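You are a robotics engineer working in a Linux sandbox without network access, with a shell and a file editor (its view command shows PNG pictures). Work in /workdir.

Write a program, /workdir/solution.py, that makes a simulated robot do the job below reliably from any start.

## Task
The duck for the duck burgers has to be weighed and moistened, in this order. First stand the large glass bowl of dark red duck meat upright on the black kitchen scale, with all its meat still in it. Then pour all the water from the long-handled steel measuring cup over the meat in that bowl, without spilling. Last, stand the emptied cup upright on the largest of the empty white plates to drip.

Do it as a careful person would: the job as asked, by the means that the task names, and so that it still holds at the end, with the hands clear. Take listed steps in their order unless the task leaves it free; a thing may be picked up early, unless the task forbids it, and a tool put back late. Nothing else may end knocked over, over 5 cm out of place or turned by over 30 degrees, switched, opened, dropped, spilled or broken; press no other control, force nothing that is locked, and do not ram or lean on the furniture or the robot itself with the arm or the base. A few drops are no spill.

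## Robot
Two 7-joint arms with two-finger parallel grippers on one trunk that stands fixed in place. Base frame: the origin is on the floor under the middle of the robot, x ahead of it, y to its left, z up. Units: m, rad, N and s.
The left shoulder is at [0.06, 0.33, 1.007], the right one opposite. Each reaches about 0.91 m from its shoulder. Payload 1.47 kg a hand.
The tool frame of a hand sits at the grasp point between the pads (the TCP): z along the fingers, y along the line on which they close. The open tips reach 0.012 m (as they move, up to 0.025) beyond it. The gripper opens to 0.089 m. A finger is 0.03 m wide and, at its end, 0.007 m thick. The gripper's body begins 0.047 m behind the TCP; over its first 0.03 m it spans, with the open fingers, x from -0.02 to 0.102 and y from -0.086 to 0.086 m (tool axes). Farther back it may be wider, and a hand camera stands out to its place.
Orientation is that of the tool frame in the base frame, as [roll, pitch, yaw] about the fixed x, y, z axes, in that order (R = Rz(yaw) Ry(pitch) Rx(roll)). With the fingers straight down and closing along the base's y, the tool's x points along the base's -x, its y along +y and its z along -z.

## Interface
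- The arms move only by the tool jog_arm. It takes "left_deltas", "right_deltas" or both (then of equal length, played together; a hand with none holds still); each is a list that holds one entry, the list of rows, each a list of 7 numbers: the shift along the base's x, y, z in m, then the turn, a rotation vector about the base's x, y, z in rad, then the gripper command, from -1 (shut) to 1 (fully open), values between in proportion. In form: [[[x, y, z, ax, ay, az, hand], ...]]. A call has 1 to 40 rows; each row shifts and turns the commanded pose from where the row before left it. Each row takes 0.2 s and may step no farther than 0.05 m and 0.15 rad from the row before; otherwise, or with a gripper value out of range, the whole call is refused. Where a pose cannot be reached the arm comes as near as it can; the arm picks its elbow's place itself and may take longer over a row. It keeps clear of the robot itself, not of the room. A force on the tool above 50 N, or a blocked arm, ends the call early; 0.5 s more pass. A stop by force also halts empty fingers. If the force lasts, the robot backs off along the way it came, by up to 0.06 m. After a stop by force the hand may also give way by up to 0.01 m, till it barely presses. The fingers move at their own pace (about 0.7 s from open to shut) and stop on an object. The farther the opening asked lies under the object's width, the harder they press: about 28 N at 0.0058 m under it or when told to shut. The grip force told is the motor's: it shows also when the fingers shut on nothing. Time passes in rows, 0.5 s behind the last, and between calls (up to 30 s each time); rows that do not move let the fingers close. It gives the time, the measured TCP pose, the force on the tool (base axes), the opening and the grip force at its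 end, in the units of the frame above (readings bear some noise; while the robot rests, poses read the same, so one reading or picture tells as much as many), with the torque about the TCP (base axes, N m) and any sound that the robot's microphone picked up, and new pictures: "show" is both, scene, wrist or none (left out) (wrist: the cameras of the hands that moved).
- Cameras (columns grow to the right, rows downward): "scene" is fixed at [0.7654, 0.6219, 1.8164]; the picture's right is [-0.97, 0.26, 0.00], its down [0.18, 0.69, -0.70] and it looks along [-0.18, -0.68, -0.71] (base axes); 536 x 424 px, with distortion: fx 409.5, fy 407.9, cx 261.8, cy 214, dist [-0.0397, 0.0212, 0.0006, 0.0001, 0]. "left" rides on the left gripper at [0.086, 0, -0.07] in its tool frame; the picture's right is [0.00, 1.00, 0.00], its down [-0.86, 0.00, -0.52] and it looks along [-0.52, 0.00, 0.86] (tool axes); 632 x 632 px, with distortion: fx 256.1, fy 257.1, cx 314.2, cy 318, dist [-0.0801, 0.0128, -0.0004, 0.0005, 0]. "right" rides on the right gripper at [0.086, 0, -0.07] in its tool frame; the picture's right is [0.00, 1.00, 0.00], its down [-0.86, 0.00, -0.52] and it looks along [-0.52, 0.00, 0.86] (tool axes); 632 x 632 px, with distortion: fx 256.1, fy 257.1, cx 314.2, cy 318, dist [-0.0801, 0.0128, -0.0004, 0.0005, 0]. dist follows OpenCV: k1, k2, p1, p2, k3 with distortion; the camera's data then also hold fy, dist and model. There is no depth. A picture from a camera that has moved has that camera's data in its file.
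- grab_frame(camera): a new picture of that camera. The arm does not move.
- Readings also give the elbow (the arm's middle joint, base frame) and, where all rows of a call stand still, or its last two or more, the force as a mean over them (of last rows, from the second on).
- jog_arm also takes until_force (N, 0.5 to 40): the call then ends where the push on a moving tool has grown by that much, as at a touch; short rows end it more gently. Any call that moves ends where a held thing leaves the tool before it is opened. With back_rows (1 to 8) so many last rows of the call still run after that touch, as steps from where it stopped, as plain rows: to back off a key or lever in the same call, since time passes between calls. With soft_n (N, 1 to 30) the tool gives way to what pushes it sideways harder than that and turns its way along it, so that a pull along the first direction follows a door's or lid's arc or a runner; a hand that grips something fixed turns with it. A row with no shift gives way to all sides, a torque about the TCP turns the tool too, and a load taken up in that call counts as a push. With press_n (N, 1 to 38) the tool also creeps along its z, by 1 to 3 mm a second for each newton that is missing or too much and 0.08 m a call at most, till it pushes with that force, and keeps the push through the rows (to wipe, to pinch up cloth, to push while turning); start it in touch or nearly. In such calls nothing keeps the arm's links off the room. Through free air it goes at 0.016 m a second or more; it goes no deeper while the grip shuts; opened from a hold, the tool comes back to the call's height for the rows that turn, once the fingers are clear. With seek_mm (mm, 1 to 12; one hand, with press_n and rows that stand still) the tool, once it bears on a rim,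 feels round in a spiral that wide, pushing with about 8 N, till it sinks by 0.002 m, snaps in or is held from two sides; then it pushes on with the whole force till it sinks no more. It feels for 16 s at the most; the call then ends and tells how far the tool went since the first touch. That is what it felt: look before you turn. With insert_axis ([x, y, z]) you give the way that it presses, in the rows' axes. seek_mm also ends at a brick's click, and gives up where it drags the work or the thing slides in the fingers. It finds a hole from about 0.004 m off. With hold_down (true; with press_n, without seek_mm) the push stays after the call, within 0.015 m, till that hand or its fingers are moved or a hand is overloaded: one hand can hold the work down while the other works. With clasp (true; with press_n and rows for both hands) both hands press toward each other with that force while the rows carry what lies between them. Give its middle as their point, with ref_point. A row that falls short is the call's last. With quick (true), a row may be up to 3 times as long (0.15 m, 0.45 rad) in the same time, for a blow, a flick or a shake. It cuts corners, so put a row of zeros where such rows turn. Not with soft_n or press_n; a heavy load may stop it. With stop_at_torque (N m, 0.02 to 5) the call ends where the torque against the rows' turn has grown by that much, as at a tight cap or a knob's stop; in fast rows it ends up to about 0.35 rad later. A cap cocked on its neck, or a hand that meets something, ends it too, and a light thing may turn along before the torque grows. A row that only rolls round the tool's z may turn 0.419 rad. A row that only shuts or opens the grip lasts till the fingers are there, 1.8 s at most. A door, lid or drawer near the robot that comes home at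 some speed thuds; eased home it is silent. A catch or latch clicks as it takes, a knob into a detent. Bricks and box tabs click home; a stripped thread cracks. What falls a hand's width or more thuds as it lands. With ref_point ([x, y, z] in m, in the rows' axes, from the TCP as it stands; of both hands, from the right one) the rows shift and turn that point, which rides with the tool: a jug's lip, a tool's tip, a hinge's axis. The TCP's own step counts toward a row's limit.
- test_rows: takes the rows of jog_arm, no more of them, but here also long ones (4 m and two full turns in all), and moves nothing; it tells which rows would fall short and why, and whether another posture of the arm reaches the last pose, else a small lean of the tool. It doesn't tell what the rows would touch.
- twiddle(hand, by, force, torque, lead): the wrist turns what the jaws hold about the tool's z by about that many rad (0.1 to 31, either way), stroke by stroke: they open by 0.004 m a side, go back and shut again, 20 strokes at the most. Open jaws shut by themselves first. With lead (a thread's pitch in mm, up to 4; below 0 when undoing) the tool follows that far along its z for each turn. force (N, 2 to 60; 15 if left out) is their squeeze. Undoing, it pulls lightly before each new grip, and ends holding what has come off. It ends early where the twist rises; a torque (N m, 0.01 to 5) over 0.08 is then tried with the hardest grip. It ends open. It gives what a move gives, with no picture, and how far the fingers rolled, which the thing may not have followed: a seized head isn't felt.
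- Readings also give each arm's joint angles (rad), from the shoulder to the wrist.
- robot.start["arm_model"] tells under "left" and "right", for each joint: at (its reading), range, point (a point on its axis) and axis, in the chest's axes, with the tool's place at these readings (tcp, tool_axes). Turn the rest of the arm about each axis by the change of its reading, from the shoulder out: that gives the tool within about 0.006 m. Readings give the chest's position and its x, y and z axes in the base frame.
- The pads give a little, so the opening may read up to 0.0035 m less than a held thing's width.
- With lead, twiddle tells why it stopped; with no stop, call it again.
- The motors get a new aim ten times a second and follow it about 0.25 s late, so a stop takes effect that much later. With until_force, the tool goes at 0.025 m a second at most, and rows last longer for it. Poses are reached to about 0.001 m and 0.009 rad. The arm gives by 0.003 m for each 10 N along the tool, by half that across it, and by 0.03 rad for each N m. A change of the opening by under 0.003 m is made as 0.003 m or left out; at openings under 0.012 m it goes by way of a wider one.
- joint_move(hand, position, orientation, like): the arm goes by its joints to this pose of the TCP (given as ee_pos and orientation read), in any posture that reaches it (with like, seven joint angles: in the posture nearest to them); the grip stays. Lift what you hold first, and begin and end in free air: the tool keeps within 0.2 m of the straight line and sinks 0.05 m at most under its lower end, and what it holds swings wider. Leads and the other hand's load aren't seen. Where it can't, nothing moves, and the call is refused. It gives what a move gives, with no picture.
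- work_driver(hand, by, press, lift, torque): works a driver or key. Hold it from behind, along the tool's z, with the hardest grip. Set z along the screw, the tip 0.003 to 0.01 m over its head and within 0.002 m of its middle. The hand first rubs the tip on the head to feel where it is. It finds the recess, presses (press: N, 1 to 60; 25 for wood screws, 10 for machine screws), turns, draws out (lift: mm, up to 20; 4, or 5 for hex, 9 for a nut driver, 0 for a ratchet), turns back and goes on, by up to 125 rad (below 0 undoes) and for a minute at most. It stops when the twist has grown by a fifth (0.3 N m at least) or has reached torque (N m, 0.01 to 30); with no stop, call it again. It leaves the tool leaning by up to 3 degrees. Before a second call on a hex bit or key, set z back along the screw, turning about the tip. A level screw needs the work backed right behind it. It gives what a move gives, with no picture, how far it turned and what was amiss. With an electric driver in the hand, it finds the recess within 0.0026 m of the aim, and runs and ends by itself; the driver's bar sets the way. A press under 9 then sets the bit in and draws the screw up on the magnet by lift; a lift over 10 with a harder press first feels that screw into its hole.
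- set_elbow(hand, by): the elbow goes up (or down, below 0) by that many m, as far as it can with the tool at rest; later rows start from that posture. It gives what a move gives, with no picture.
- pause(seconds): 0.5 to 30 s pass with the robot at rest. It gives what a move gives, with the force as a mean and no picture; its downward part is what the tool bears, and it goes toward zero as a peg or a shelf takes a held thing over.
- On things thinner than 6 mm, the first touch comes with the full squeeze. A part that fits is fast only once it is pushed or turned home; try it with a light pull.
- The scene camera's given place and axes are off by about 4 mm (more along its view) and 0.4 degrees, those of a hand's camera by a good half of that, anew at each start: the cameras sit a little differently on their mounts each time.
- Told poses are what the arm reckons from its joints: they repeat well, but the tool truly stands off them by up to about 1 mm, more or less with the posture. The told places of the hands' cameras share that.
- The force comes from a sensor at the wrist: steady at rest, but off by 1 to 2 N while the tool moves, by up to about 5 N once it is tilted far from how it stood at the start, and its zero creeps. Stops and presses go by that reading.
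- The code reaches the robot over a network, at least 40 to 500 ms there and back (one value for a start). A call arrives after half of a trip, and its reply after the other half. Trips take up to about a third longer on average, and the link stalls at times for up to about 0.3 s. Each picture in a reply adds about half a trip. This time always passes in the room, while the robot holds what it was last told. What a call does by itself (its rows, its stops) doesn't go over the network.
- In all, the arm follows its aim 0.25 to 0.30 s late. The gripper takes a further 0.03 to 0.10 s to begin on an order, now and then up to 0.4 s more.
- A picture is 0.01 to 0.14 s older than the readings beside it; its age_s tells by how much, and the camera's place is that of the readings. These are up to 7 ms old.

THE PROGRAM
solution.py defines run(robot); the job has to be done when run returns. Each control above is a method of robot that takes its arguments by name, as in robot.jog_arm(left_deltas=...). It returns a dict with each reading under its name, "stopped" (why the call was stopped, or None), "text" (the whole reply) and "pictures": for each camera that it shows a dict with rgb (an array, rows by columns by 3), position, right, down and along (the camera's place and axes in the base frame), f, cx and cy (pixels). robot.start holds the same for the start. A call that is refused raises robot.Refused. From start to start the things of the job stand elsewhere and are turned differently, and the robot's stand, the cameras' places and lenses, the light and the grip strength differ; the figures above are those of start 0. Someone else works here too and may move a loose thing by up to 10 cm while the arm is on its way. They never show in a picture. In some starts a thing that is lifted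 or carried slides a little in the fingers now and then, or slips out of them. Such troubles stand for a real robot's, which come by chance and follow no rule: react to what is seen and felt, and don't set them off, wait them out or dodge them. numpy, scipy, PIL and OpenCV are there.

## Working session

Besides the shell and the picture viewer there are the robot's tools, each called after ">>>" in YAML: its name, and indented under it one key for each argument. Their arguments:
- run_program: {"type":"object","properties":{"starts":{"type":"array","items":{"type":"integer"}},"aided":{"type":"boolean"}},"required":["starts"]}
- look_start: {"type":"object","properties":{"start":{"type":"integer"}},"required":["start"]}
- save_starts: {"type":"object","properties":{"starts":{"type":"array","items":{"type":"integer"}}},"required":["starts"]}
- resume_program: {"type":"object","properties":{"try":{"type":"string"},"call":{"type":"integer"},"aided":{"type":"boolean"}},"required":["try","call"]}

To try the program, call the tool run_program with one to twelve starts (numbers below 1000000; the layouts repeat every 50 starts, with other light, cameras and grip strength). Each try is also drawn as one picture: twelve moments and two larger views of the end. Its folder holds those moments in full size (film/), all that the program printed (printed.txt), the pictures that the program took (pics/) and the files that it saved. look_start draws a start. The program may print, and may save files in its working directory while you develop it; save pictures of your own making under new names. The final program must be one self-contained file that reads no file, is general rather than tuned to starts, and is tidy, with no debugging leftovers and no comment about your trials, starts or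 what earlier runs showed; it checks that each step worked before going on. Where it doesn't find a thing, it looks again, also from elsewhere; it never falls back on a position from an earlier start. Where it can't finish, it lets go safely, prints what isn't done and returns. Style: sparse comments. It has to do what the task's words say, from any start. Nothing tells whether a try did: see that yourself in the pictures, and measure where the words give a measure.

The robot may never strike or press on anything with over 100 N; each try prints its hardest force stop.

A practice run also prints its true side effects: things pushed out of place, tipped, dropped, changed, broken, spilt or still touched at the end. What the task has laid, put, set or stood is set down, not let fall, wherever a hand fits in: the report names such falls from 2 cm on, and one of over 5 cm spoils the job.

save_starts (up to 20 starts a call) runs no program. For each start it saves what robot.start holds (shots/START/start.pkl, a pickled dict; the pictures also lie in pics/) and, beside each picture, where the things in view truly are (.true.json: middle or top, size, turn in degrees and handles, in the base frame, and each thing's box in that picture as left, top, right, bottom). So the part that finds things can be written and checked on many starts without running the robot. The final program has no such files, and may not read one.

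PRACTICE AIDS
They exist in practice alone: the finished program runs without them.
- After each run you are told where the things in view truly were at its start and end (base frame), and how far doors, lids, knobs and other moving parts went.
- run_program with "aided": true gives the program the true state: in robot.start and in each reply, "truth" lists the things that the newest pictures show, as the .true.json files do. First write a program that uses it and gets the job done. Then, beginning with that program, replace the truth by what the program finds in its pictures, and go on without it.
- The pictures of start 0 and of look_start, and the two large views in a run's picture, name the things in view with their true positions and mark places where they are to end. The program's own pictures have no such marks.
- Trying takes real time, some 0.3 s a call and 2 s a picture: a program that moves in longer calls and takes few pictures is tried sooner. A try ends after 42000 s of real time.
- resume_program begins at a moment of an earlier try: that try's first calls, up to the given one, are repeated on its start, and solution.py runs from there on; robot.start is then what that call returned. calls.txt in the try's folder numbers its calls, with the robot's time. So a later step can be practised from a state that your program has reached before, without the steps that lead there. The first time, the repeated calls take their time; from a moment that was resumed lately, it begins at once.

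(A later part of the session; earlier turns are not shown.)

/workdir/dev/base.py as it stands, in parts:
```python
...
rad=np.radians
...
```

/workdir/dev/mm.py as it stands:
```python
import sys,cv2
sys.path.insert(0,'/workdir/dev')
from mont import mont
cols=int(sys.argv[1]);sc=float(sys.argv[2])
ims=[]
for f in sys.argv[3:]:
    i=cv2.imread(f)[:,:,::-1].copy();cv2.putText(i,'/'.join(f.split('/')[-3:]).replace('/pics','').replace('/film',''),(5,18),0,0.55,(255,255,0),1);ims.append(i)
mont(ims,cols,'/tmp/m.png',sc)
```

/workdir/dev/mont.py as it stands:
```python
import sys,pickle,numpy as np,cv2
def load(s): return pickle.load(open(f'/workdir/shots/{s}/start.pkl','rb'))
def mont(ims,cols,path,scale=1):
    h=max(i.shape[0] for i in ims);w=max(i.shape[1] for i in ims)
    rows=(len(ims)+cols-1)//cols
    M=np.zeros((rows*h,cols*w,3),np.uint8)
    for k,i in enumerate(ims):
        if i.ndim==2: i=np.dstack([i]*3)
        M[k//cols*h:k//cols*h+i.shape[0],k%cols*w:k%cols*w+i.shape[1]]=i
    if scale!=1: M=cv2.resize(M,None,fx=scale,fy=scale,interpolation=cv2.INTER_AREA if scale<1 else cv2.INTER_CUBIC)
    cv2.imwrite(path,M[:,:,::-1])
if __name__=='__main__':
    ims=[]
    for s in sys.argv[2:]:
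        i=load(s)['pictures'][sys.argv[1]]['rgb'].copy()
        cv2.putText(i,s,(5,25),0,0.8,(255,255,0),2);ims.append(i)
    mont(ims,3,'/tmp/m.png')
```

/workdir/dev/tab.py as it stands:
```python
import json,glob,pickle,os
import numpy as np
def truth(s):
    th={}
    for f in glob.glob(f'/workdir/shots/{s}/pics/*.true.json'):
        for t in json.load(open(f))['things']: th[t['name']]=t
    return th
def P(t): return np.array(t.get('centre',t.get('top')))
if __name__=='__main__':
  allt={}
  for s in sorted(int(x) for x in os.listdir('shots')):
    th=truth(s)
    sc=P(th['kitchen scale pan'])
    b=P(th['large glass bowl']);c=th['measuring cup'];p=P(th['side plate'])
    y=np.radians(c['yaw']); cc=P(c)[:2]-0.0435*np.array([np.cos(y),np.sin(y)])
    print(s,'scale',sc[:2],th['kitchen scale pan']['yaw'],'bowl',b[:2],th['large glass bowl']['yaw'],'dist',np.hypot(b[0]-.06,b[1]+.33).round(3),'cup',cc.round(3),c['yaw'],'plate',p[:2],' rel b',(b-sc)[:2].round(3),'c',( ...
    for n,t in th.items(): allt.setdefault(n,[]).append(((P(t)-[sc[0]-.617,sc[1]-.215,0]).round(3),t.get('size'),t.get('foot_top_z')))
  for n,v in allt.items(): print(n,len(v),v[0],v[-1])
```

>>> run_program:
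  starts: [31]
  aided: true

```text
start 31: the program ran to its end; ended at 71 s after 28 calls; force stops 0; side effects: none; picture: runs/007_start31/film.png
truly, at the start (base frame, m): large glass bowl middle [0.922, -0.226, 0.968], turned -179.0 degrees; kitchen scale pan top [0.617, 0.215, 0.948], turned 90.0 degrees; measuring cup middle [0.619, -0.029, 0.956], turned 179.0 degrees; side plate top [0.85, 0.06, 0.936], turned 90.0 degrees; tomato ketchup bottle flip lid middle [0.565, 0.39, 1.13], turned to -0.0 degrees (shut 0.0, open 150.0)
truly, at the end (base frame, m): large glass bowl middle [0.922, -0.226, 0.968], turned -179.0 degrees; kitchen scale pan top [0.617, 0.215, 0.948], turned 90.0 degrees; measuring cup middle [0.622, -0.028, 0.956], turned 179.0 degrees; side plate top [0.85, 0.06, 0.936], turned 90.0 degrees; glass herb bowl middle [0.635, -0.25, 0.958], turned 90.0 degrees; kitchen scale middle [0.635, 0.215, 0.939], turned 90.0 degrees; duck fat piece middle [0.742, -0.263, 0.967]; side plate middle [0.85, 0.06, 0.94], turned 90.0 degrees; small glass bowl middle [0.768, -0.27, 0.956], turned 90.0 degrees; duck fat piece middle [0.767, -0.268, 0.947]; duck fat piece middle [0.794, -0.276, 0.962]; kitchen scale tare button middle [0.721, 0.27, 0.949], slid to -0.0 (shut 0.0, open 0.002); duck meat piece middle [0.923, -0.192, 0.971]; scoop thumb lever middle [0.744, -0.368, 0.949], turned to -0.0 degrees (shut 0.0, open 12.0); bun heel middle [0.83, 0.254, 0.938]; duck meat piece middle [0.921, -0.226, 0.948]
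truly, parts that move: tomato ketchup bottle flip lid turns from 0 (shut) to 150 (open) degrees: -0 at the start, -0 to -0 on the way, -0 at the end; kitchen scale tare button slides from 0 (shut) to 2 (open) mm: -0 at the start, -0 to -0 on the way, -0 at the end; scoop thumb lever turns from 0 (shut) to 12 (open) degrees: -0 at the start, -0 to -0 on the way, -0 at the end
[-0.02 -0.01  0.  ] stop None
    {'centre': [0.62, -0.029, 0.956], 'yaw': 180.0, 'tilt': 0, 'foot_top_z': [0.93, 0.982], 'handles': [[0.572, -0.029, 0.98]]}
lift left t 43.5 p [ 0.6622 -0.0291  0.9965] z [ 0.638 -0.424 -0.643] q [-1.532 -1.424  1.391  1.81   2.049  1.122 -0.92 ] w 0.0792 gf 23.6 f [ 0.2 -0.5 -1.6] t [0.03 0.   0.02] stop None
    {'centre': [0.621, -0.03, 0.976], 'yaw': 179.0, 'tilt': 0, 'foot_top_z': [0.95, 1.003], 'handles': [[0.572, -0.029, 1.001]]}
down left t 47.1 p [ 0.6624 -0.0293  0.9762] z [ 0.641 -0.418 -0.643] q [-1.525 -1.461  1.417  1.824  2.089  1.101 -0.923] w 0.0792 gf 23.5 f [ 0.8 -0.8 -0.1] t [ 0.05 -0.03  0.  ] stop stopped in row 13 (left hand): the force on the tool changed by as much as was asked; the commanded pose now lies on the row's line, as far along as the tool got
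    {'centre': [0.621, -0.03, 0.956], 'yaw': 180.0, 'tilt': 0, 'foot_top_z': [0.93, 0.983], 'handles': [[0.572, -0.03, 0.981]]}
    {'centre': [0.621, -0.03, 0.956], 'yaw': 180.0, 'tilt': 0, 'foot_top_z': [0.93, 0.982], 'handles': [[0.572, -0.03, 0.98]]}
at left t 59.1 p [ 0.6612 -0.0305  0.9759] z [ 0.827 -0.016 -0.562] q [-1.454 -1.698  1.36   1.747  1.721  0.827 -0.066] w 0.0887 gf 0.0 f [-0.1 -0.5  1.1] t [0.03 0.14 0.06] stop None
    {'centre': [0.62, -0.03, 0.955], 'yaw': -180.0, 'tilt': 4, 'foot_top_z': [0.923, 0.988], 'handles': [[0.569, -0.03, 0.976]]}
shut left t 61.0 p [ 0.661  -0.0306  0.9759] z [ 0.827 -0.01  -0.562] q [-1.454 -1.7    1.358  1.745  1.714  0.829 -0.065] w 0.0776 gf 27.8 f [ 0.4 -1.1  0.4] t [0.02 0.08 0.08] stop None
    {'centre': [0.62, -0.03, 0.955], 'yaw': 180.0, 'tilt': 4, 'foot_top_z': [0.922, 0.988], 'handles': [[0.569, -0.03, 0.975]]}
lift left t 63.0 p [ 0.6618 -0.0298  0.9958] z [ 0.831 -0.015 -0.556] q [-1.461 -1.67   1.335  1.74   1.695  0.84  -0.07 ] w 0.0776 gf 27.7 f [ 0.5 -0.4 -1.3] t [0.02 0.05 0.04] stop None
    {'centre': [0.62, -0.029, 0.975], 'yaw': 180.0, 'tilt': 5, 'foot_top_z': [0.942, 1.008], 'handles': [[0.57, -0.029, 0.995]]}
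down left t 66.4 p [ 0.6611 -0.029   0.9758] z [ 0.83  -0.021 -0.558] q [-1.45  -1.7    1.361  1.758  1.738  0.822 -0.084] w 0.0776 gf 27.3 f [ 0.3 -0.4  0.1] t [0.03 0.08 0.06] stop stopped in row 13 (left hand): the force on the tool changed by as much as was asked; the commanded pose now lies on the row's line, as far along as the tool got
    {'centre': [0.62, -0.028, 0.955], 'yaw': 179.0, 'tilt': 5, 'foot_top_z': [0.922, 0.988], 'handles': [[0.569, -0.028, 0.975]]}
```

```bash
cd /workdir; head -22 runs/007_start31/printed.txt | cut -c1-900; cd runs/007_start31/pics; ls *.png | tr '\n' ' '; rm -f /tmp/m.png; python3 /workdir/dev/mm.py 3 0.8 $(ls *_left.png | sed -n 2p) $(ls *_right.png | sed -n 2p) $(ls *_left.png | sed -n 4p) $(ls *_scene.png | sed -n '3p;5p;7p')
```

```text
 right t 5.0 p [ 0.3001 -0.4996  1.3301] z [ 0.71   0.409 -0.574] q [-0.482 -0.648 -0.469  1.815  0.672  1.696 -1.253] w 0.0887 gf 0.1 f [0.2 0.7 0. ] t [-0.07  0.02 -0.06] stop None
 left t 8.1 p [0.3    0.5002 1.3301] z [ 0.707 -0.411 -0.576] q [-1.042 -0.522 -0.215  1.772  0.904  1.923 -1.431] w 0.0887 gf 0.0 f [ 0.5 -0.6 -0.1] t [0.04 0.04 0.02] stop None
{'stopped': None, 'text': 'left hand would fall short: row 2, 3, 4 (row 2: the arm is stretched; short by 0.203 m and 0.0 rad; no clear posture reaches the last pose from here)', 'left hand would fall short': 'row 2, 3, 4 (row 2: the arm is stretched; short by 0.203 m and 0.0 rad; no clear posture reaches the last pose from here)', 'pictures': {}} 1.2791998386383057
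{'stopped': None, 'text': 'every row is in reach', 'every row is in reach': '', 'pictures': {}}
    {'centre': [0.619, -0.029, 0.956], 'yaw': 179.0, 'tilt': 0, 'foot_top_z': [0.93, 0.982], 'handles': [[0.57, -0.028, 0.98]]}
at left t 20.1 p [ 0.6611 -0.0296  0.9758] z [ 0.766 -0.012 -0.643] q [-1.499 -1.679  1.307  1.705  1.695  0.976 -0.065] w 0.0887 gf 0.1 f [ 0.3 -0.5  0.1] t [0.03 0.03 0.05] stop None
    {'centre': [0.619, -0.029, 0.956], 'yaw': 179.0, 'tilt': 0, 'foot_top_z': [0.93, 0.982], 'handles': [[0.57, -0.028, 0.98]]}
shut left t 22.5 p [ 0.6612 -0.0288  0.9759] z [ 0.766 -0.011 -0.643] q [-1.497 -1.679  1.307  1.707  1.696  0.974 -0.066] w 0.0776 gf 27.6 f [ 0.5 -0.5  0.4] t [-0.01  0.06  0.04] stop None
    {'centre': [0.619, -0.028, 0.956], 'yaw': 179.0, 'tilt': 0, 'foot_top_z': [0.93, 0.982], 'handles': [[0.57, -0.028, 0.98]]}
lift left t 24.6 p [ 0.6613 -0.0297  0.9958] z [ 0.766 -0.011 -0.643] q [-1.51  -1.646  1.281  1.688  1.663  0.995 -0.063] w 0.0776 gf 27.7 f [ 0.6 -0.1 -1.6] t [-0.01  0.02  0.01] stop None
    {'centre': [0.619, -0.029, 0.976], 'yaw': 179.0, 'tilt': 0, 'foot_top_z': [0.95, 1.002], 'handles': [[0.57, -0.029, 1.0]]}
down left t 28.0 p [ 0.6616 -0.03    0.9759] z [ 0.767 -0.011 -0.642] q [-1.496 -1.667  1.318  1.703  1.684  0.962 -0.065] w 0.0776 gf 27.1 f [ 1.1 -0.3  0.5] t [0.03 0.05 0.04] stop stopped in row 13 (left hand): the force on the tool changed by as much as was asked; the commanded pose now lies on the row's line, as far along as the tool got
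    {'centre': [0.619, -0.03, 0.956], 'yaw': 179.0, 'tilt': 0, 'foot_top_z': [0.93, 0.982], 'handles': [[0.57, -0.029, 0.98]]}
    {'centre': [0.619, -0.03, 0.956], 'yaw': 179.0, 'tilt': 0, 'foot_top_z': [0.93, 0.982], 'handles': [[0.57, -0.029, 0.98]]}
at left t 39.8 p [ 0.6618 -0.0279  0.976 ] z [ 0.643 -0.412 -0.646] q [-1.524 -1.457  1.417  1.827  2.082  1.098 -0.929] w 0.0887 gf 0.1 f [ 0.4 -0.8  0. ] t [0.06 0.03 0.04] stop None
    {'centre': [0.619, -0.03, 0.956], 'yaw': 179.0, 'tilt': 0, 'foot_top_z': [0.93, 0.982], 'handles': [[0.57, -0.029, 0.98]]}
shut left t 41.7 p [ 0.6616 -0.0281  0.9762] z [ 0.644 -0.413 -0.644] q [-1.522 -1.457  1.417  1.827  2.082  1.098 -0.929] w 0.0792 gf 23.9 f [-0.3 -0.8  0.7] t [-0.02 -0.01  0.  ] stop None
    {'centre': [0.62, -0.029, 0.956], 'yaw': 180.0, 'tilt': 0, 'foot_top_z': [0.93, 0.982], 'handles': [[0.572, -0.029, 0.98]]}
lift left t 43.5 p [ 0.6622 -0.0291  0.9965] z [ 0.638 -0.424 -0.643] q [-1.532 -1.424  1.391  1.81   2.049  1.122 -0.92 ] w 0.0792 gf 23.6 f [ 0.2 -0.5 -1.6] t [0.03 0.   0.02] stop None
    {'centre': [0.621, -0.03, 0.976], 'yaw': 179.0, 'tilt': 0, 'foot_top_z': [0.95, 1.003], 'handles': [[0.572, -0.029, 1.001]]}
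down left t 47.1 p [ 0.6624 -0.0293  0.9762] z [ 0.641 -0.418 -0.643] q [-1.525 -1.461  1.417  1.824  2.089  1.101 -0.923] w 0.0792 gf 23.5 f [ 0.8 -0.8 -0.1] t [ 0.05 -0.03  0.  ] stop stopped in row 13 (left hand): the force on the tool changed by as much as was asked; the commanded pose now lies on the row's line, as far along as the tool got
    {'centre': [0.621, -0.03, 0.956], 'yaw': 180.0, 'tilt': 0, 'foot_top_z': [0.93, 0.983], 'handles': [[0.572, -0.03, 0.981]]}
000_left.png 000_right.png 000_scene.png 004_left.png 005_right.png 006_scene.png 009_left.png 011_left.png 011_scene.png 012_left.png 012_scene.png 013_left.png 014_left.png 018_left.png 020_left.png 020_scene.png 021_left.png 021_scene.png 022_left.png 023_left.png 027_left.png 029_left.png 029_scene.png 030_left.png 030_scene.png 031_left.png 032_left.png 
```

View /tmp/m.png

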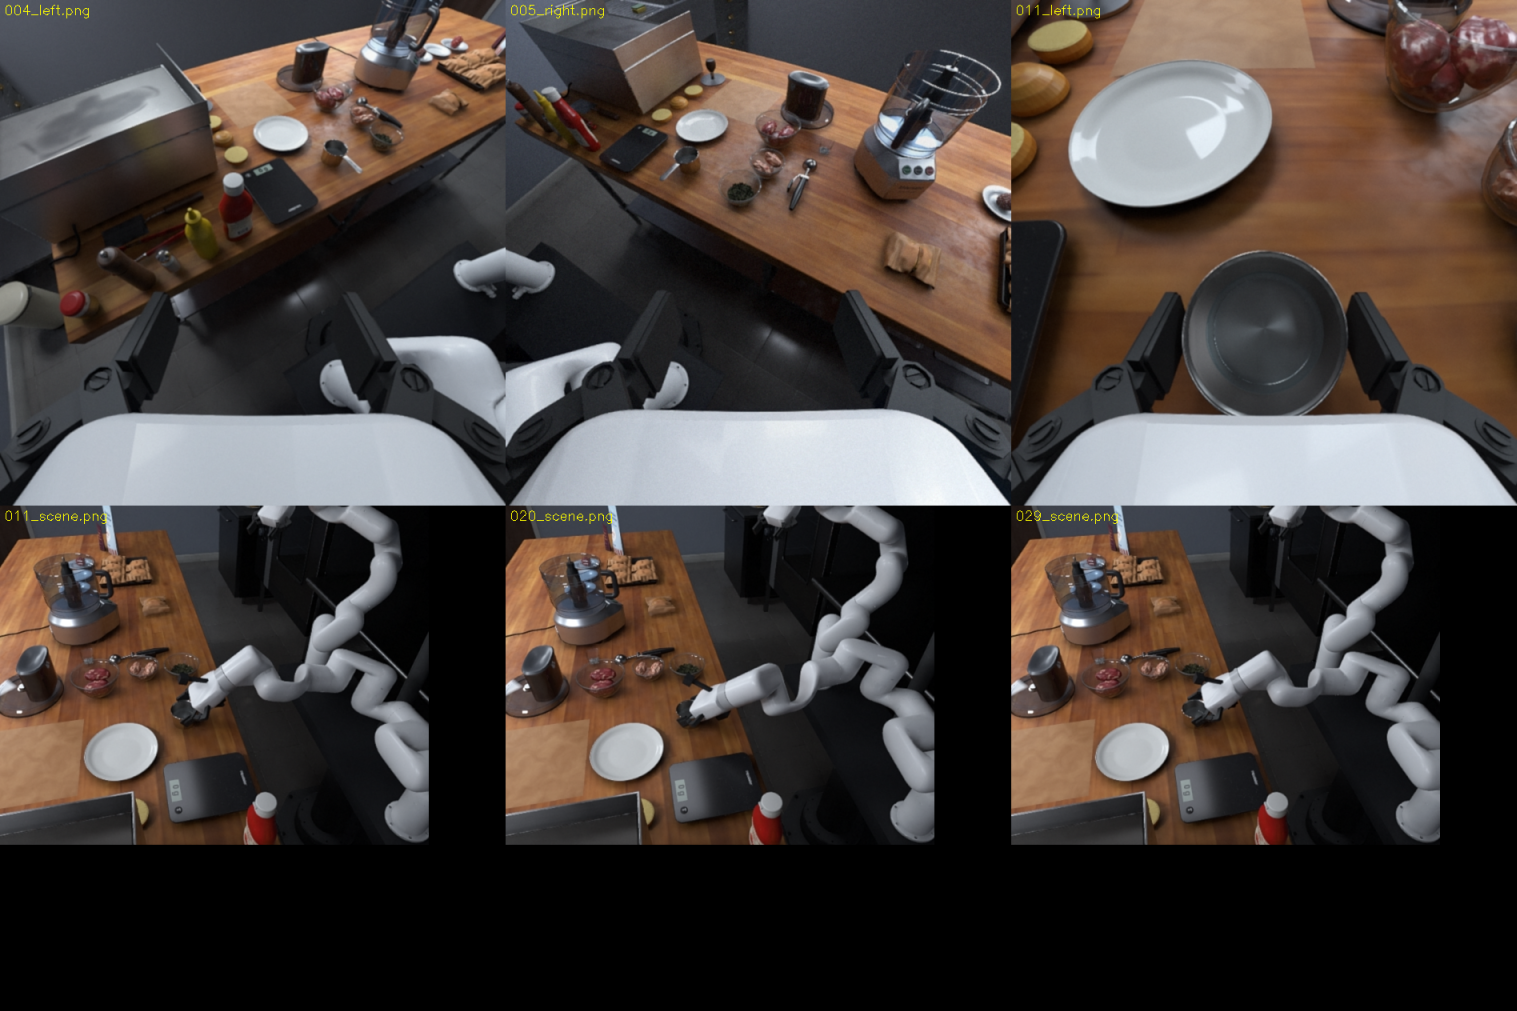

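```bash
cd /workdir && mkdir -p src && cat > src/1_core.py <<'E'
"""Weigh the duck, moisten it from the measuring cup and stand the cup on the plate."""
from collections import namedtuple
from itertools import product

import cv2
import numpy as np
from numpy import radians as rad
from numpy.linalg import inv, norm
from scipy import ndimage
from scipy.optimize import least_squares
from scipy.spatial.transform import Rotation

COUNTER = 0.93
BOWL_RADIUS, BOWL_HEIGHT, BOWL_FLARE = 0.0755, 0.075, rad(20)
CUP_RADIUS, CUP_HEIGHT, HANDLE_END, HANDLE_WIDTH = 0.039, 0.052, 0.126, 0.016
PLATE_RADIUS, PLATE_HEIGHT, PLATE_WELL = 0.099, 0.019, 0.006
SCALE_LENGTH, SCALE_WIDTH, SCALE_HEIGHT, PAN_OFFSET = 0.22, 0.17, 0.018, 0.018
LOW_CLUTTER, TALL_CLUTTER = 0.06, 0.22

OPEN = 0.089
CAMERA = np.array([0.086, 0.0, -0.07])
WRIST_BACK, WRIST_SIDE = 0.2465, 0.076
FOLDED, STRETCHED = 0.16, 0.643
UP = np.array([0.0, 0.0, 1.0])


class Trouble(Exception):
    """A step did not work."""


# Geometry. A pose is a 4 x 4 matrix; a thing's origin is the middle of its foot.

def pose(position=(0, 0, 0), axes=np.eye(3)):
    out = np.eye(4)
    out[:3, :3], out[:3, 3] = axes, position
    return out


def heading(angle):
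    return np.stack([np.cos(angle), np.sin(angle), np.zeros_like(angle)], -1)


def azimuth(vector):
    return np.arctan2(vector[1], vector[0])


def wrap(angle):
    return (angle + np.pi) % (2 * np.pi) - np.pi


def turn(vector):
    return Rotation.from_rotvec(vector).as_matrix()


def upright(x, y, z, yaw=0.0):
    return pose((x, y, z), turn(yaw * UP))


def shifted(frame, by):
    return pose(by) @ frame


def backed(tool, by):
    return tool @ pose((0, 0, -by))


def apply(frame, points):
    return np.asarray(points) @ frame[:3, :3].T + frame[:3, 3]


def difference(a, b):
    """Shift and rotation vector from pose a to pose b."""
    return b[:3, 3] - a[:3, 3], Rotation.from_matrix(b[:3, :3] @ a[:3, :3].T).as_rotvec()


def between(a, b, share):
    shift, spin = difference(a, b)
    return pose(a[:3, 3] + share * shift, turn(share * spin) @ a[:3, :3])


def apart(a, b):
    return norm(a[:2, 3] - b[:2, 3])


def circle(radius, height=0.0, count=72):
    return radius * heading(np.linspace(0, 2 * np.pi, count, endpoint=False)) + height * UP


def tool_axes(toward, lean):
    """Fingers leaning from straight down toward an azimuth, the camera on top."""
    z = heading(toward) * np.sin(lean) - UP * np.cos(lean)
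    x = heading(toward) * np.cos(lean) + UP * np.sin(lean)
    return np.column_stack([x, np.cross(z, x), z])


E
cat > src/3_arm.py <<'E'
# Motion

class Arm:
    def __init__(self, robot, name):
        self.robot, self.name = robot, name
        model = robot.start["arm_model"][name]
        self.shoulder = np.add(robot.start["chest position"], model["point"][0])
        self.side = np.sign(self.shoulder[1])
        self.swing_sense = model["axis"][0][2]
        self.opening = OPEN
        self.parked = False
        self.read(robot.start)

    def read(self, reply):
        axes = Rotation.from_euler("xyz", reply[self.name + "_orientation"]).as_matrix()
        self.tool = pose(reply[self.name + "_ee_pos"], axes)
        self.width = reply[self.name + "_width"]
        self.load = -reply[self.name + "_wrist_force"][2]
        return not reply["stopped"]

    def bearing(self, thing):
        return azimuth(thing[:3, 3] - self.shoulder)

    def stretch(self, tool):
        """Least distance from shoulder to wrist with the tool at this pose."""
        span = backed(tool, WRIST_BACK)[:3, 3] - self.shoulder
        along = span @ tool[:3, 2]
        return np.hypot(along, np.sqrt(span @ span - along ** 2) - WRIST_SIDE)

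    def rows(self, poses):
        grip = 2 * self.opening / OPEN - 1
        return [[*np.concatenate(difference(a, b)).tolist(), grip] for a, b in zip(poses, poses[1:])]

    def jog(self, poses, **options):
        return self.read(self.robot.jog_arm(**{self.name + "_deltas": [self.rows(poses)]}, **options))

    def can_follow(self, path):
        reply = self.robot.test_rows(**{self.name + "_deltas": [self.rows([self.tool, *path])]})
        return "fall short" not in reply["text"]

    def follow(self, path, speed=0.1, spin=0.4, **options):
        """Glide through the poses at these mean speeds. False if the arm was stopped."""
        self.parked = False
        path = [self.tool, *path]
        steps = [difference(a, b) for a, b in zip(path, path[1:])]
        times = np.cumsum([0] + [max(norm(s) / speed, norm(t) / spin, 1e-3) for s, t in steps])
        calls = int(np.ceil(times[-1] / 7.6))
        count = max(2, int(np.ceil(times[-1] / calls / 0.2)))
        ease = (1 - np.cos(np.pi * np.arange(1, count + 1) / count)) / 2
        for call in range(calls):
            places = np.interp((call + ease) / calls * times[-1], times, np.arange(len(path)))
            places = np.minimum(places, len(path) - 1 - 1e-9)
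            poses = [between(path[int(i)], path[int(i) + 1], i % 1) for i in places]
            if not self.jog([self.tool, *poses, poses[-1]], **options):
                return False
            shift, twist = difference(self.tool, poses[-1])
            if norm(shift) > 0.012 or norm(twist) > 0.09:
                raise Trouble(f"the {self.name} arm fell short of its aim")
        return True

    def move(self, *path, **options):
        if not self.follow(path, **options):
            raise Trouble(f"the {self.name} arm was stopped on its way")

    def set_opening(self, opening):
        self.opening = opening
        self.jog([self.tool] * 4)

    def wait(self, seconds):
        self.read(self.robot.pause(seconds=seconds))

    def raise_elbow(self):
        self.read(self.robot.set_elbow(hand=self.name, by=0.15))

    def rise(self, height):
        """Go up to this height, drawing in as far as the reach demands."""
        if self.tool[2, 3] < height - 0.005:
            self.move(self.within_reach(shifted(self.tool, (height - self.tool[2, 3]) * UP)))

    def within_reach(self, tool):
        while self.stretch(tool) > STRETCHED - 0.02:
            tool = shifted(tool, -0.01 * heading(self.bearing(backed(tool, WRIST_BACK))))
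        return tool

    def swing(self, tool):
        """Go by the joints to a pose high in the air, with the elbow up."""
        swing = self.swing_sense * self.bearing(backed(tool, WRIST_BACK))
        self.parked = False
        if not self.read(self.robot.joint_move(
                hand=self.name, position=tool[:3, 3].tolist(),
                orientation=Rotation.from_matrix(tool[:3, :3]).as_euler("xyz").tolist(),
                like=[float(swing), -0.3, 0.0, 1.7, 0.0, 1.0, 0.0])):
            raise Trouble(f"the {self.name} arm was stopped on its way")

    def park(self):
        if not self.parked:
            self.rise(COUNTER + TALL_CLUTTER + 0.08)
            self.swing(pose(self.shoulder + (0.34, 0.17 * self.side, 0.33),
                            tool_axes(rad(-20) * self.side, rad(55))))
            self.parked = True

    def hover(self, tool):
        """Go to a pose above the low clutter."""
        if self.parked:
            lift = max(COUNTER + TALL_CLUTTER + 0.08 - tool[2, 3], 0)
            self.swing(self.within_reach(shifted(tool, lift * UP)))
        self.move(tool, speed=0.13)

    def viewpoint(self, thing, height, aside=0.0):
        toward = self.bearing(thing) + aside
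        axes = tool_axes(toward, rad(50))
        camera = thing[:3, 3] + height * UP - 0.32 * height * heading(toward)
        return self.within_reach(pose(camera - axes @ CAMERA, axes))


E
cat > src/4_plan.py <<'E'
# Planning. Shapes are rows of balls: x, y, z, radius.

CupPlan = namedtuple("CupPlan", "cost arm grasp lip toward")
POUR_TILTS = rad(np.arange(0, 111, 10))

FINGERS = np.array([(x, side * y, z, r) for side in (-1, 1) for x, y, z, r in (
    (-0.009, 0.044, 0.009, 0.008), (0.009, 0.044, 0.009, 0.008),
    (0, 0.052, -0.02, 0.015), (0, 0.067, -0.047, 0.019))])
HAND = np.array([
    (0, -0.05, -0.075, 0.024), (0, 0.05, -0.075, 0.024), (0, 0, -0.075, 0.03),
    (-0.015, 0, -0.1, 0.04), (0, 0, -0.14, 0.048), (0, 0, -0.19, 0.045), (0, 0, -0.245, 0.055),
    (0.05, 0, -0.09, 0.018), (0.086, 0, -0.08, 0.026)])
CUP = np.vstack([
    np.c_[np.vstack([circle(CUP_RADIUS, h, 16) for h in (0, CUP_HEIGHT)]), np.full(32, 0.002)],
    [(x, 0, CUP_HEIGHT, HANDLE_WIDTH / 2) for x in np.linspace(0.05, HANDLE_END - 0.005, 5)]])


def placed(frame, balls):
    return np.c_[apply(frame, balls[:, :3]), balls[:, 3]]


def hand_balls(arm, tool):
    """The hand behind its fingers, with the wrist on the shoulder's side or below."""
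    back, along = backed(tool, WRIST_BACK)[:3, 3], tool[:3, 2]
    sides = [v - (v @ along) * along for v in (arm.shoulder - back, -UP)]
    wrists = [(*(back + WRIST_SIDE * v / (norm(v) + 1e-9)), 0.045) for v in sides]
    return np.vstack([placed(tool, HAND), wrists])


def penalty(value, easy, limit):
    """Nothing on the easy side, 1 at the limit and prohibitive beyond it."""
    share = max((value - easy) / (limit - easy), 0.0)
    return share ** 2 + (100 if share > 1 else 0)


class Planner:
    """Chooses grasps and poses. Beside the stretch of counter that the job's things span,
    anything up to a bottle's height may stand, so the hands keep out of there."""

    def __init__(self, things):
        places = np.array([thing[:2, 3] for thing in things])
        self.right, self.left = places[:, 1].min() - 0.2, places[:, 1].max() + 0.13
        self.front = places[:, 0].min() - 0.12

    def cost(self, arm, tool, grip=None, bowl=None):
        hand = hand_balls(arm, tool)
        balls = np.vstack([hand, placed(tool, FINGERS)])
        stretch = arm.stretch(tool)
        cost = penalty(stretch, 0.59, STRETCHED) + penalty(stretch, 0.25, FOLDED)
        cost += penalty(abs(wrap(azimuth(tool[:3, 2]) - arm.bearing(tool))), 0, rad(75))
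        cost += penalty(np.min(hand[4:, 2] - hand[4:, 3]) - COUNTER - LOW_CLUTTER, 0.025, 0.005)
        if bowl is not None:
            out = np.maximum(norm(balls[:, :2] - bowl[:2, 3], axis=1) - BOWL_RADIUS, 0)
            over = np.maximum(balls[:, 2] - bowl[2, 3] - BOWL_HEIGHT, 0)
            cost += penalty(np.min(np.hypot(out, over) - balls[:, 3]), 0.03, 0.004)
        if grip is not None:
            balls = np.vstack([balls, placed(tool @ grip, CUP)])
        x, y, z, radius = balls.T
        gap = np.max([np.minimum(self.left - y, y - self.right), self.front - x,
                      z - COUNTER - TALL_CLUTTER], axis=0) - radius
        return cost + penalty(gap.min(), 0.05, 0.01)

    def standing(self, arm, grip, place, bowl=None):
        """Cost and tool pose for standing a held thing upright at a place."""
        straight = arm.bearing(place) - azimuth(inv(grip)[:3, 2])
        tools = [upright(*place[:3, 3], straight + aside) @ inv(grip)
                 for aside in rad([0, -10, 10, -25, 25])]
        return min(((self.cost(arm, shifted(tool, 0.015 * UP), bowl=bowl), tool) for tool in tools),
                   key=lambda option: option[0])

    def on_plate(self, arm, grip, plate, bowl):
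        options = []
        for short in (0.0, 0.008, 0.016):
            place = shifted(plate, PLATE_WELL * UP - short * heading(arm.bearing(plate)))
            cost, tool = self.standing(arm, grip, place, bowl)
            options.append((cost + 35 * short, tool))
        return min(options, key=lambda option: option[0])

    def bowl_grasp(self, arms, bowl, meat, pan):
        """Arm and pose for pinching the bowl's wall where no meat lies against it."""
        options = []
        for arm, at, lean in product(arms, rad(np.arange(0, 360, 5)), rad([-50, -42, 42, 50])):
            out = heading(at)
            across = out * np.cos(BOWL_FLARE) - UP * np.sin(BOWL_FLARE)
            downhill = -UP * np.cos(BOWL_FLARE) - out * np.sin(BOWL_FLARE)
            z = downhill * np.cos(lean) + np.cross(UP, out) * np.sin(lean)
            y = across * np.sign(np.cross(across, z)[2])
            point = bowl[:3, 3] + BOWL_HEIGHT * UP + (BOWL_RADIUS - 0.001) * out + 0.005 * downhill
            tool = pose(point - 0.004 * np.sign(lean) * np.cross(UP, out),
                        np.column_stack([np.cross(y, z), y, z]))
            if arm.stretch(tool) > STRETCHED:
                continue
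            cost = self.cost(arm, shifted(tool, 0.02 * UP)) + 2 * (abs(lean) - rad(42))
            if cost < 100:
                finger = bowl[:2, 3] + 0.054 * out[:2]
                gap = np.min(norm(meat - finger, axis=1), initial=0.03)
                cost += 4 * (1 - gap / 0.03) ** 2 + self.standing(arm, inv(tool) @ bowl, pan)[0]
                options.append((cost, arm, tool))
        cost, arm, tool = min(options, key=lambda option: option[0], default=(100, None, None))
        if cost >= 100:
            raise Trouble("the bowl is out of reach")
        return arm, tool

    @staticmethod
    def pouring(grip, bowl, lip, toward, tilt):
        """Tool pose with the cup tilted over its lip, as low over the bowl's middle as is safe."""
        cup = pose(axes=turn(tilt * np.cross(UP, heading(lip))))
        cup = pose(axes=turn((toward - azimuth((cup @ inv(grip))[:3, 2])) * UP)) @ cup
        cup = shifted(cup, -apply(cup, CUP_RADIUS * heading(lip) + CUP_HEIGHT * UP))
        tool = cup @ inv(grip)
        x, y, z, radius = np.vstack([placed(cup, CUP), placed(tool, FINGERS), placed(tool, HAND)]).T
        out = np.hypot(x, y) - BOWL_RADIUS
        dip = np.maximum(out - radius - 0.015, 0) + np.clip(-out - radius - 0.015, 0, 0.012)
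        lift = np.max(radius - z - dip) + 0.014
        return shifted(tool, bowl[:3, 3] + (BOWL_HEIGHT + lift) * UP)

    def pours(self, arm, grip, bowl):
        """Cost, lip and tool azimuth of each way to pour."""
        ahead = azimuth(inv(grip)[:3, 2])
        for side, aside in product(rad([-62, -45, 45, 62]), rad([-30, -15, 0, 15, 30, 45])):
            lip, toward = ahead + side, arm.bearing(bowl) + aside
            tools = [self.pouring(grip, bowl, lip, toward, tilt) for tilt in rad([0, 25, 45, 65, 90, 110])]
            fall = np.mean([tool[2, 3] for tool in tools[2:]]) - bowl[2, 3] - BOWL_HEIGHT
            yield max(self.cost(arm, tool, grip) for tool in tools) + 25 * fall, lip, toward

    def cup_plans(self, arms, cup, bowl, plate, full):
        """Grasps round the cup's body, with its handle ahead of the fingers or under the palm."""
        styles = [*product((0, -18, 18, -35, 35, -50, 50), (44, 50, 55), [0.008]),
                  *product((180, -164, 164, -148, 148), (43, 47), [0.004])]
        grasps = []
        for arm, (handle, lean, depth) in product(arms, styles):
            axes = tool_axes(azimuth(cup[:3, 0]) - rad(handle), rad(lean))
            tool = pose(cup[:3, 3] + (CUP_HEIGHT - depth) * UP, axes)
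            cost = max(self.cost(arm, backed(tool, by), bowl=bowl) for by in (0, 0.035, 0.07))
            if cost < 100:
                cost += min(self.on_plate(arm, inv(tool) @ cup, plate, bowl)[0], 20 if full else 100)
                grasps.append((cost + 0.3 * (abs(handle) >= 50), arm, tool))
        plans = []
        for cost, arm, tool in grasps:
            extra, lip, toward = min(self.pours(arm, inv(tool) @ cup, bowl)) if full else (0, 0, 0)
            plans.append(CupPlan(cost + extra, arm, tool, lip, toward))
        return sorted((plan for plan in plans if plan.cost < 100), key=lambda plan: plan.cost)


E
cat > dev/plantest.py <<'E'
import sys,time,pickle;sys.path.insert(0,'/workdir/dev')
for f in('1_core','3_arm','4_plan'): exec(open(f'/workdir/src/{f}.py').read())
from tab import truth,P
class Rb: pass
for s in range(50):
    rb=Rb();rb.start=pickle.load(open(f'/workdir/shots/{s}/start.pkl','rb'));th=truth(s)
    arms=[Arm(rb,'right'),Arm(rb,'left')]
    b=th['large glass bowl'];bowl=upright(*P(b)[:2],COUNTER);pan=upright(*P(th['kitchen scale pan']))
    c=th['measuring cup'];y=rad(c['yaw']);cup=upright(*(P(c)-.0435*heading(y))[:2],COUNTER,y);plate=upright(*P(th['side plate'])[:2],COUNTER)
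    e=circle(1,0,30)*[.034,.018,0];meat=apply(upright(*P(b),rad(b['yaw'])),np.vstack([e+[0,k*.034,0] for k in(-1,0,1)]))[:,:2]
    t=time.time();pl=Planner([bowl,pan,cup,plate])
    arm,tool=pl.bowl_grasp(arms,bowl,meat,pan)
    o=f"{s} by{b['yaw']:.0f} {arm.name[0]} at {np.degrees(azimuth(tool[:3,3]-bowl[:3,3])):.0f} tilt {np.degrees(np.arccos(-tool[2,2])):.0f} st {arm.stretch(tool):.3f} | H{c['yaw']:.0f} "
    ps=pl.cup_plans(arms,cup,pan,plate,True)
    for a in arms:
      for p in [p for p in ps if p.arm is a][:1]:
        g=inv(p.grasp)@cup;az=azimuth(p.grasp[:3,2])
        h=[apply(pl.pouring(g,pan,p.lip,p.toward,rad(t))@g,CUP_RADIUS*heading(p.lip)+CUP_HEIGHT*UP)[2]-1.023 for t in(40,70,110)]
        o+=f"[{a.name[0]} c{p.cost:.1f} az{np.degrees(az):.0f} phi{np.degrees(wrap(y-az)):.0f} th{np.degrees(np.arccos(-p.grasp[2,2])):.0f} lip{np.degrees(wrap(p.lip+y-az)):.0f} psi{np.degrees(p.toward):.0f} h{(np.array(h)*1000).astype(int)}]"
    print(o,len(ps),round(time.time()-t,1))
E
python3 dev/plantest.py
```

```text
0 by90 r at -113 tilt 46 st 0.612 | H83 [r c2.6 az83 phi0 th55 lip-62 psi29 h[43 30 41]][l c2.2 az-65 phi148 th47 lip45 psi3 h[43 24 38]] 24 1.2
1 by90 r at -108 tilt 46 st 0.473 | H-42 [r c2.6 az106 phi-148 th47 lip45 psi56 h[43 24 38]][l c2.3 az-60 phi18 th44 lip-45 psi21 h[43 29 44]] 27 1.7
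2 by-177 l at -163 tilt 46 st 0.616 | H53 [r c2.1 az53 phi0 th50 lip-62 psi41 h[43 30 43]][l c2.9 az-95 phi148 th47 lip45 psi21 h[43 24 38]] 31 1.9
3 by90 r at -113 tilt 46 st 0.612 | H78 [r c3.4 az78 phi0 th55 lip-62 psi29 h[43 30 41]][l c2.4 az-70 phi148 th47 lip45 psi3 h[43 24 38]] 24 1.5
4 by90 r at -108 tilt 46 st 0.486 | H-8 [r c3.1 az-8 phi0 th55 lip-62 psi45 h[43 30 41]][l c2.9 az-43 phi35 th44 lip-45 psi5 h[43 24 44]] 26 1.5
5 by90 r at -108 tilt 46 st 0.473 | H-104 [r c1.9 az44 phi-148 th47 lip45 psi56 h[43 24 38]][l c2.9 az-69 phi-35 th50 lip45 psi-9 h[43 24 35]] 20 1.3
6 by90 r at -113 tilt 46 st 0.612 | H-17 [r c2.6 az1 phi-18 th55 lip45 psi14 h[43 29 29]][l c2.3 az1 phi-18 th55 lip45 psi3 h[43 29 29]] 36 2.1
7 by90 r at -113 tilt 46 st 0.612 | H77 [r c2.6 az77 phi0 th55 lip-62 psi29 h[43 30 41]][l c3.7 az-71 phi148 th47 lip45 psi3 h[43 24 38]] 24 1.5
8 by-92 r at -113 tilt 53 st 0.616 | H-104 [r c3.7 az44 phi-148 th47 lip62 psi44 h[43 27 46]] 8 0.6
9 by90 r at -113 tilt 46 st 0.612 | H-165 [r c2.3 az31 phi164 th47 lip62 psi44 h[43 27 46]][l c2.8 az-17 phi-148 th47 lip45 psi3 h[43 24 38]] 18 1.1
10 by90 r at -113 tilt 46 st 0.614 | H18 [r c2.1 az18 phi0 th50 lip-62 psi42 h[43 30 43]][l c3.5 az-17 phi35 th55 lip-45 psi-2 h[43 24 26]] 33 1.9
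11 by-1 r at 153 tilt 46 st 0.613 | H112 [r c23.6 az-36 phi148 th47 lip62 psi32 h[43 27 46]][l c2.0 az-36 phi148 th47 lip45 psi8 h[43 24 38]] 17 1.3
12 by90 r at -113 tilt 46 st 0.612 | H93 [r c3.8 az93 phi0 th55 lip-62 psi29 h[43 30 41]][l c2.3 az-55 phi148 th47 lip45 psi3 h[43 24 38]] 20 1.2
13 by90 r at -113 tilt 46 st 0.612 | H75 [r c2.7 az57 phi18 th50 lip-45 psi44 h[43 29 35]][l c2.4 az-73 phi148 th47 lip45 psi3 h[43 24 38]] 21 1.3
14 by-1 r at 153 tilt 46 st 0.622 | H137 [r c4.0 az-11 phi148 th47 lip62 psi44 h[43 27 46]][l c2.2 az-27 phi164 th47 lip45 psi3 h[43 24 38]] 17 1.1
15 by90 r at -113 tilt 46 st 0.612 | H-134 [r c2.6 az30 phi-164 th47 lip62 psi44 h[43 27 46]][l c3.0 az14 phi-148 th47 lip45 psi3 h[43 24 38]] 16 0.8
16 by90 r at -113 tilt 46 st 0.613 | H-78 [r c3.0 az70 phi-148 th47 lip62 psi32 h[43 27 46]] 3 0.5
17 by90 r at -113 tilt 46 st 0.612 | H48 [r c2.2 az48 phi0 th55 lip-62 psi29 h[43 30 41]][l c2.8 az13 phi35 th50 lip-45 psi3 h[43 24 35]] 32 1.4
18 by90 r at -113 tilt 46 st 0.615 | H-104 [r c2.1 az44 phi-148 th47 lip45 psi27 h[43 24 38]][l c2.3 az-69 phi-35 th55 lip45 psi-2 h[43 24 26]] 18 1.2
19 by90 r at -113 tilt 46 st 0.614 | H-99 [r c2.9 az49 phi-148 th47 lip45 psi27 h[43 24 38]] 8 0.6
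20 by90 r at -113 tilt 46 st 0.612 | H136 [r c2.8 az-12 phi148 th47 lip62 psi44 h[43 27 46]][l c2.6 az-28 phi164 th47 lip45 psi3 h[43 24 38]] 17 1.1
21 by-96 r at -118 tilt 53 st 0.608 | H-178 [r c2.8 az18 phi164 th47 lip45 psi27 h[43 24 38]][l c2.7 az-30 phi-148 th47 lip45 psi14 h[43 24 38]] 18 1.2
22 by90 r at -113 tilt 46 st 0.614 | H-119 [r c2.8 az29 phi-148 th47 lip45 psi27 h[43 24 38]][l c3.3 az29 phi-148 th47 lip45 psi14 h[43 24 38]] 12 0.8
23 by90 r at -113 tilt 46 st 0.614 | H-109 [r c2.1 az39 phi-148 th47 lip45 psi27 h[43 24 38]][l c3.0 az-59 phi-50 th55 lip62 psi-1 h[43 28 41]] 17 1.1
24 by90 r at -113 tilt 46 st 0.612 | H52 [r c2.3 az52 phi0 th55 lip-62 psi29 h[43 30 41]][l c3.3 az17 phi35 th55 lip-45 psi3 h[43 24 26]] 26 1.6
25 by90 r at -108 tilt 46 st 0.472 | H94 [r c3.0 az76 phi18 th44 lip-45 psi71 h[43 29 44]][l c2.4 az-54 phi148 th47 lip45 psi21 h[43 24 38]] 19 1.2
26 by90 r at -113 tilt 46 st 0.614 | H-15 [r c2.4 az3 phi-18 th50 lip45 psi12 h[43 29 35]][l c3.2 az-15 phi0 th55 lip62 psi13 h[43 30 41]] 33 2.0
27 by-102 r at -123 tilt 46 st 0.474 | H-17 [r c3.0 az1 phi-18 th50 lip-62 psi56 h[52 67 67]][l c2.7 az-35 phi18 th44 lip-45 psi21 h[43 29 44]] 28 1.2
28 by90 r at -113 tilt 46 st 0.612 | H-110 [r c2.2 az38 phi-148 th47 lip62 psi44 h[43 27 46]][l c2.7 az-60 phi-50 th50 lip45 psi-12 h[43 24 35]] 18 0.8
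29 by90 r at -113 tilt 46 st 0.612 | H162 [r c3.7 az14 phi148 th47 lip62 psi44 h[43 27 46]][l c2.2 az-34 phi-164 th47 lip45 psi3 h[43 24 38]] 18 0.8
30 by90 r at -113 tilt 46 st 0.614 | H-83 [r c3.1 az65 phi-148 th47 lip45 psi27 h[43 24 38]][l c4.1 az-48 phi-35 th44 lip45 psi-17 h[43 24 44]] 7 0.6
31 by-179 r at 153 tilt 46 st 0.612 | H179 [r c3.7 az31 phi148 th47 lip62 psi44 h[43 27 46]][l c2.2 az-33 phi-148 th47 lip45 psi3 h[43 24 38]] 20 1.3
32 by90 r at -113 tilt 46 st 0.614 | H-164 [r c2.1 az32 phi164 th47 lip45 psi27 h[43 24 38]][l c2.6 az-16 phi-148 th47 lip45 psi13 h[43 24 38]] 18 1.1
33 by90 r at -108 tilt 53 st 0.606 | H-138 [l c2.3 az10 phi-148 th47 lip45 psi13 h[43 24 38]] 8 1.1
34 by90 r at -113 tilt 46 st 0.612 | H-17 [r c3.4 az1 phi-18 th55 lip45 psi14 h[43 29 29]][l c2.2 az1 phi-18 th50 lip45 psi3 h[43 29 35]] 24 1.4
35 by90 r at -113 tilt 46 st 0.614 | H115 [r c3.4 az-33 phi148 th47 lip45 psi27 h[43 24 38]][l c2.7 az-33 phi148 th47 lip45 psi13 h[43 24 38]] 20 1.2
36 by90 r at -113 tilt 46 st 0.613 | H-6 [r c22.6 az-6 phi0 th55 lip-62 psi47 h[43 30 41]][l c2.1 az-6 phi0 th50 lip62 psi8 h[43 30 43]] 31 2.1
37 by-177 r at 153 tilt 46 st 0.612 | H-33 [r c3.7 az-15 phi-18 th55 lip62 psi17 h[43 28 41]][l c2.0 az-15 phi-18 th50 lip45 psi-7 h[43 29 35]] 20 1.4
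38 by90 r at -113 tilt 46 st 0.612 | H82 [r c2.6 az82 phi0 th55 lip-62 psi29 h[43 30 41]][l c2.9 az-66 phi148 th47 lip45 psi3 h[43 24 38]] 24 1.4
39 by90 r at -108 tilt 46 st 0.472 | H179 [r c2.0 az31 phi148 th47 lip45 psi56 h[43 24 38]][l c2.7 az-1 phi-180 th47 lip-45 psi36 h[43 24 38]] 17 0.8
40 by90 r at -113 tilt 46 st 0.612 | H-3 [r c2.4 az-3 phi0 th55 lip-62 psi29 h[43 30 41]][l c2.2 az-3 phi0 th50 lip62 psi3 h[43 30 43]] 27 1.1
41 by90 r at -113 tilt 46 st 0.613 | H-148 [r c3.5 az32 phi-180 th47 lip62 psi32 h[43 27 46]][l c3.4 az16 phi-164 th47 lip45 psi8 h[43 24 38]] 13 0.8
42 by90 r at -113 tilt 46 st 0.613 | H-48 [r c3.6 az2 phi-50 th55 lip62 psi17 h[43 28 41]][l c2.0 az-13 phi-35 th50 lip45 psi-7 h[43 24 35]] 24 1.7
43 by90 r at -113 tilt 46 st 0.614 | H77 [r c2.4 az59 phi18 th50 lip-45 psi27 h[43 29 35]][l c2.8 az-71 phi148 th47 lip45 psi13 h[43 24 38]] 21 1.3
44 by98 r at -103 tilt 53 st 0.625 | H-129 [r c22.8 az35 phi-164 th47 lip62 psi32 h[43 27 46]][l c2.4 az19 phi-148 th47 lip45 psi8 h[43 24 38]] 13 1.1
45 by90 r at -113 tilt 46 st 0.613 | H0 [r c22.5 az0 phi0 th55 lip-62 psi47 h[43 30 41]][l c2.1 az0 phi0 th50 lip62 psi8 h[43 30 43]] 31 2.1
46 by90 r at -108 tilt 46 st 0.472 | H40 [r c2.1 az40 phi0 th50 lip-62 psi41 h[43 30 43]][l c2.7 az5 phi35 th50 lip-45 psi6 h[43 24 35]] 30 1.8
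47 by90 r at -108 tilt 46 st 0.472 | H123 [r c2.7 az-25 phi148 th47 lip45 psi56 h[43 24 38]][l c2.3 az-41 phi164 th47 lip-45 psi36 h[43 24 38]] 19 1.3
48 by-178 r at -158 tilt 46 st 0.628 | H171 [r c2.1 az23 phi148 th47 lip45 psi27 h[43 24 38]][l c3.0 az-41 phi-148 th47 lip45 psi13 h[43 24 38]] 20 1.3
49 by90 r at -113 tilt 46 st 0.612 | H-113 [r c2.7 az35 phi-148 th47 lip62 psi44 h[43 27 46]][l c3.2 az-63 phi-50 th50 lip45 psi-12 h[43 24 35]] 18 1.1
```

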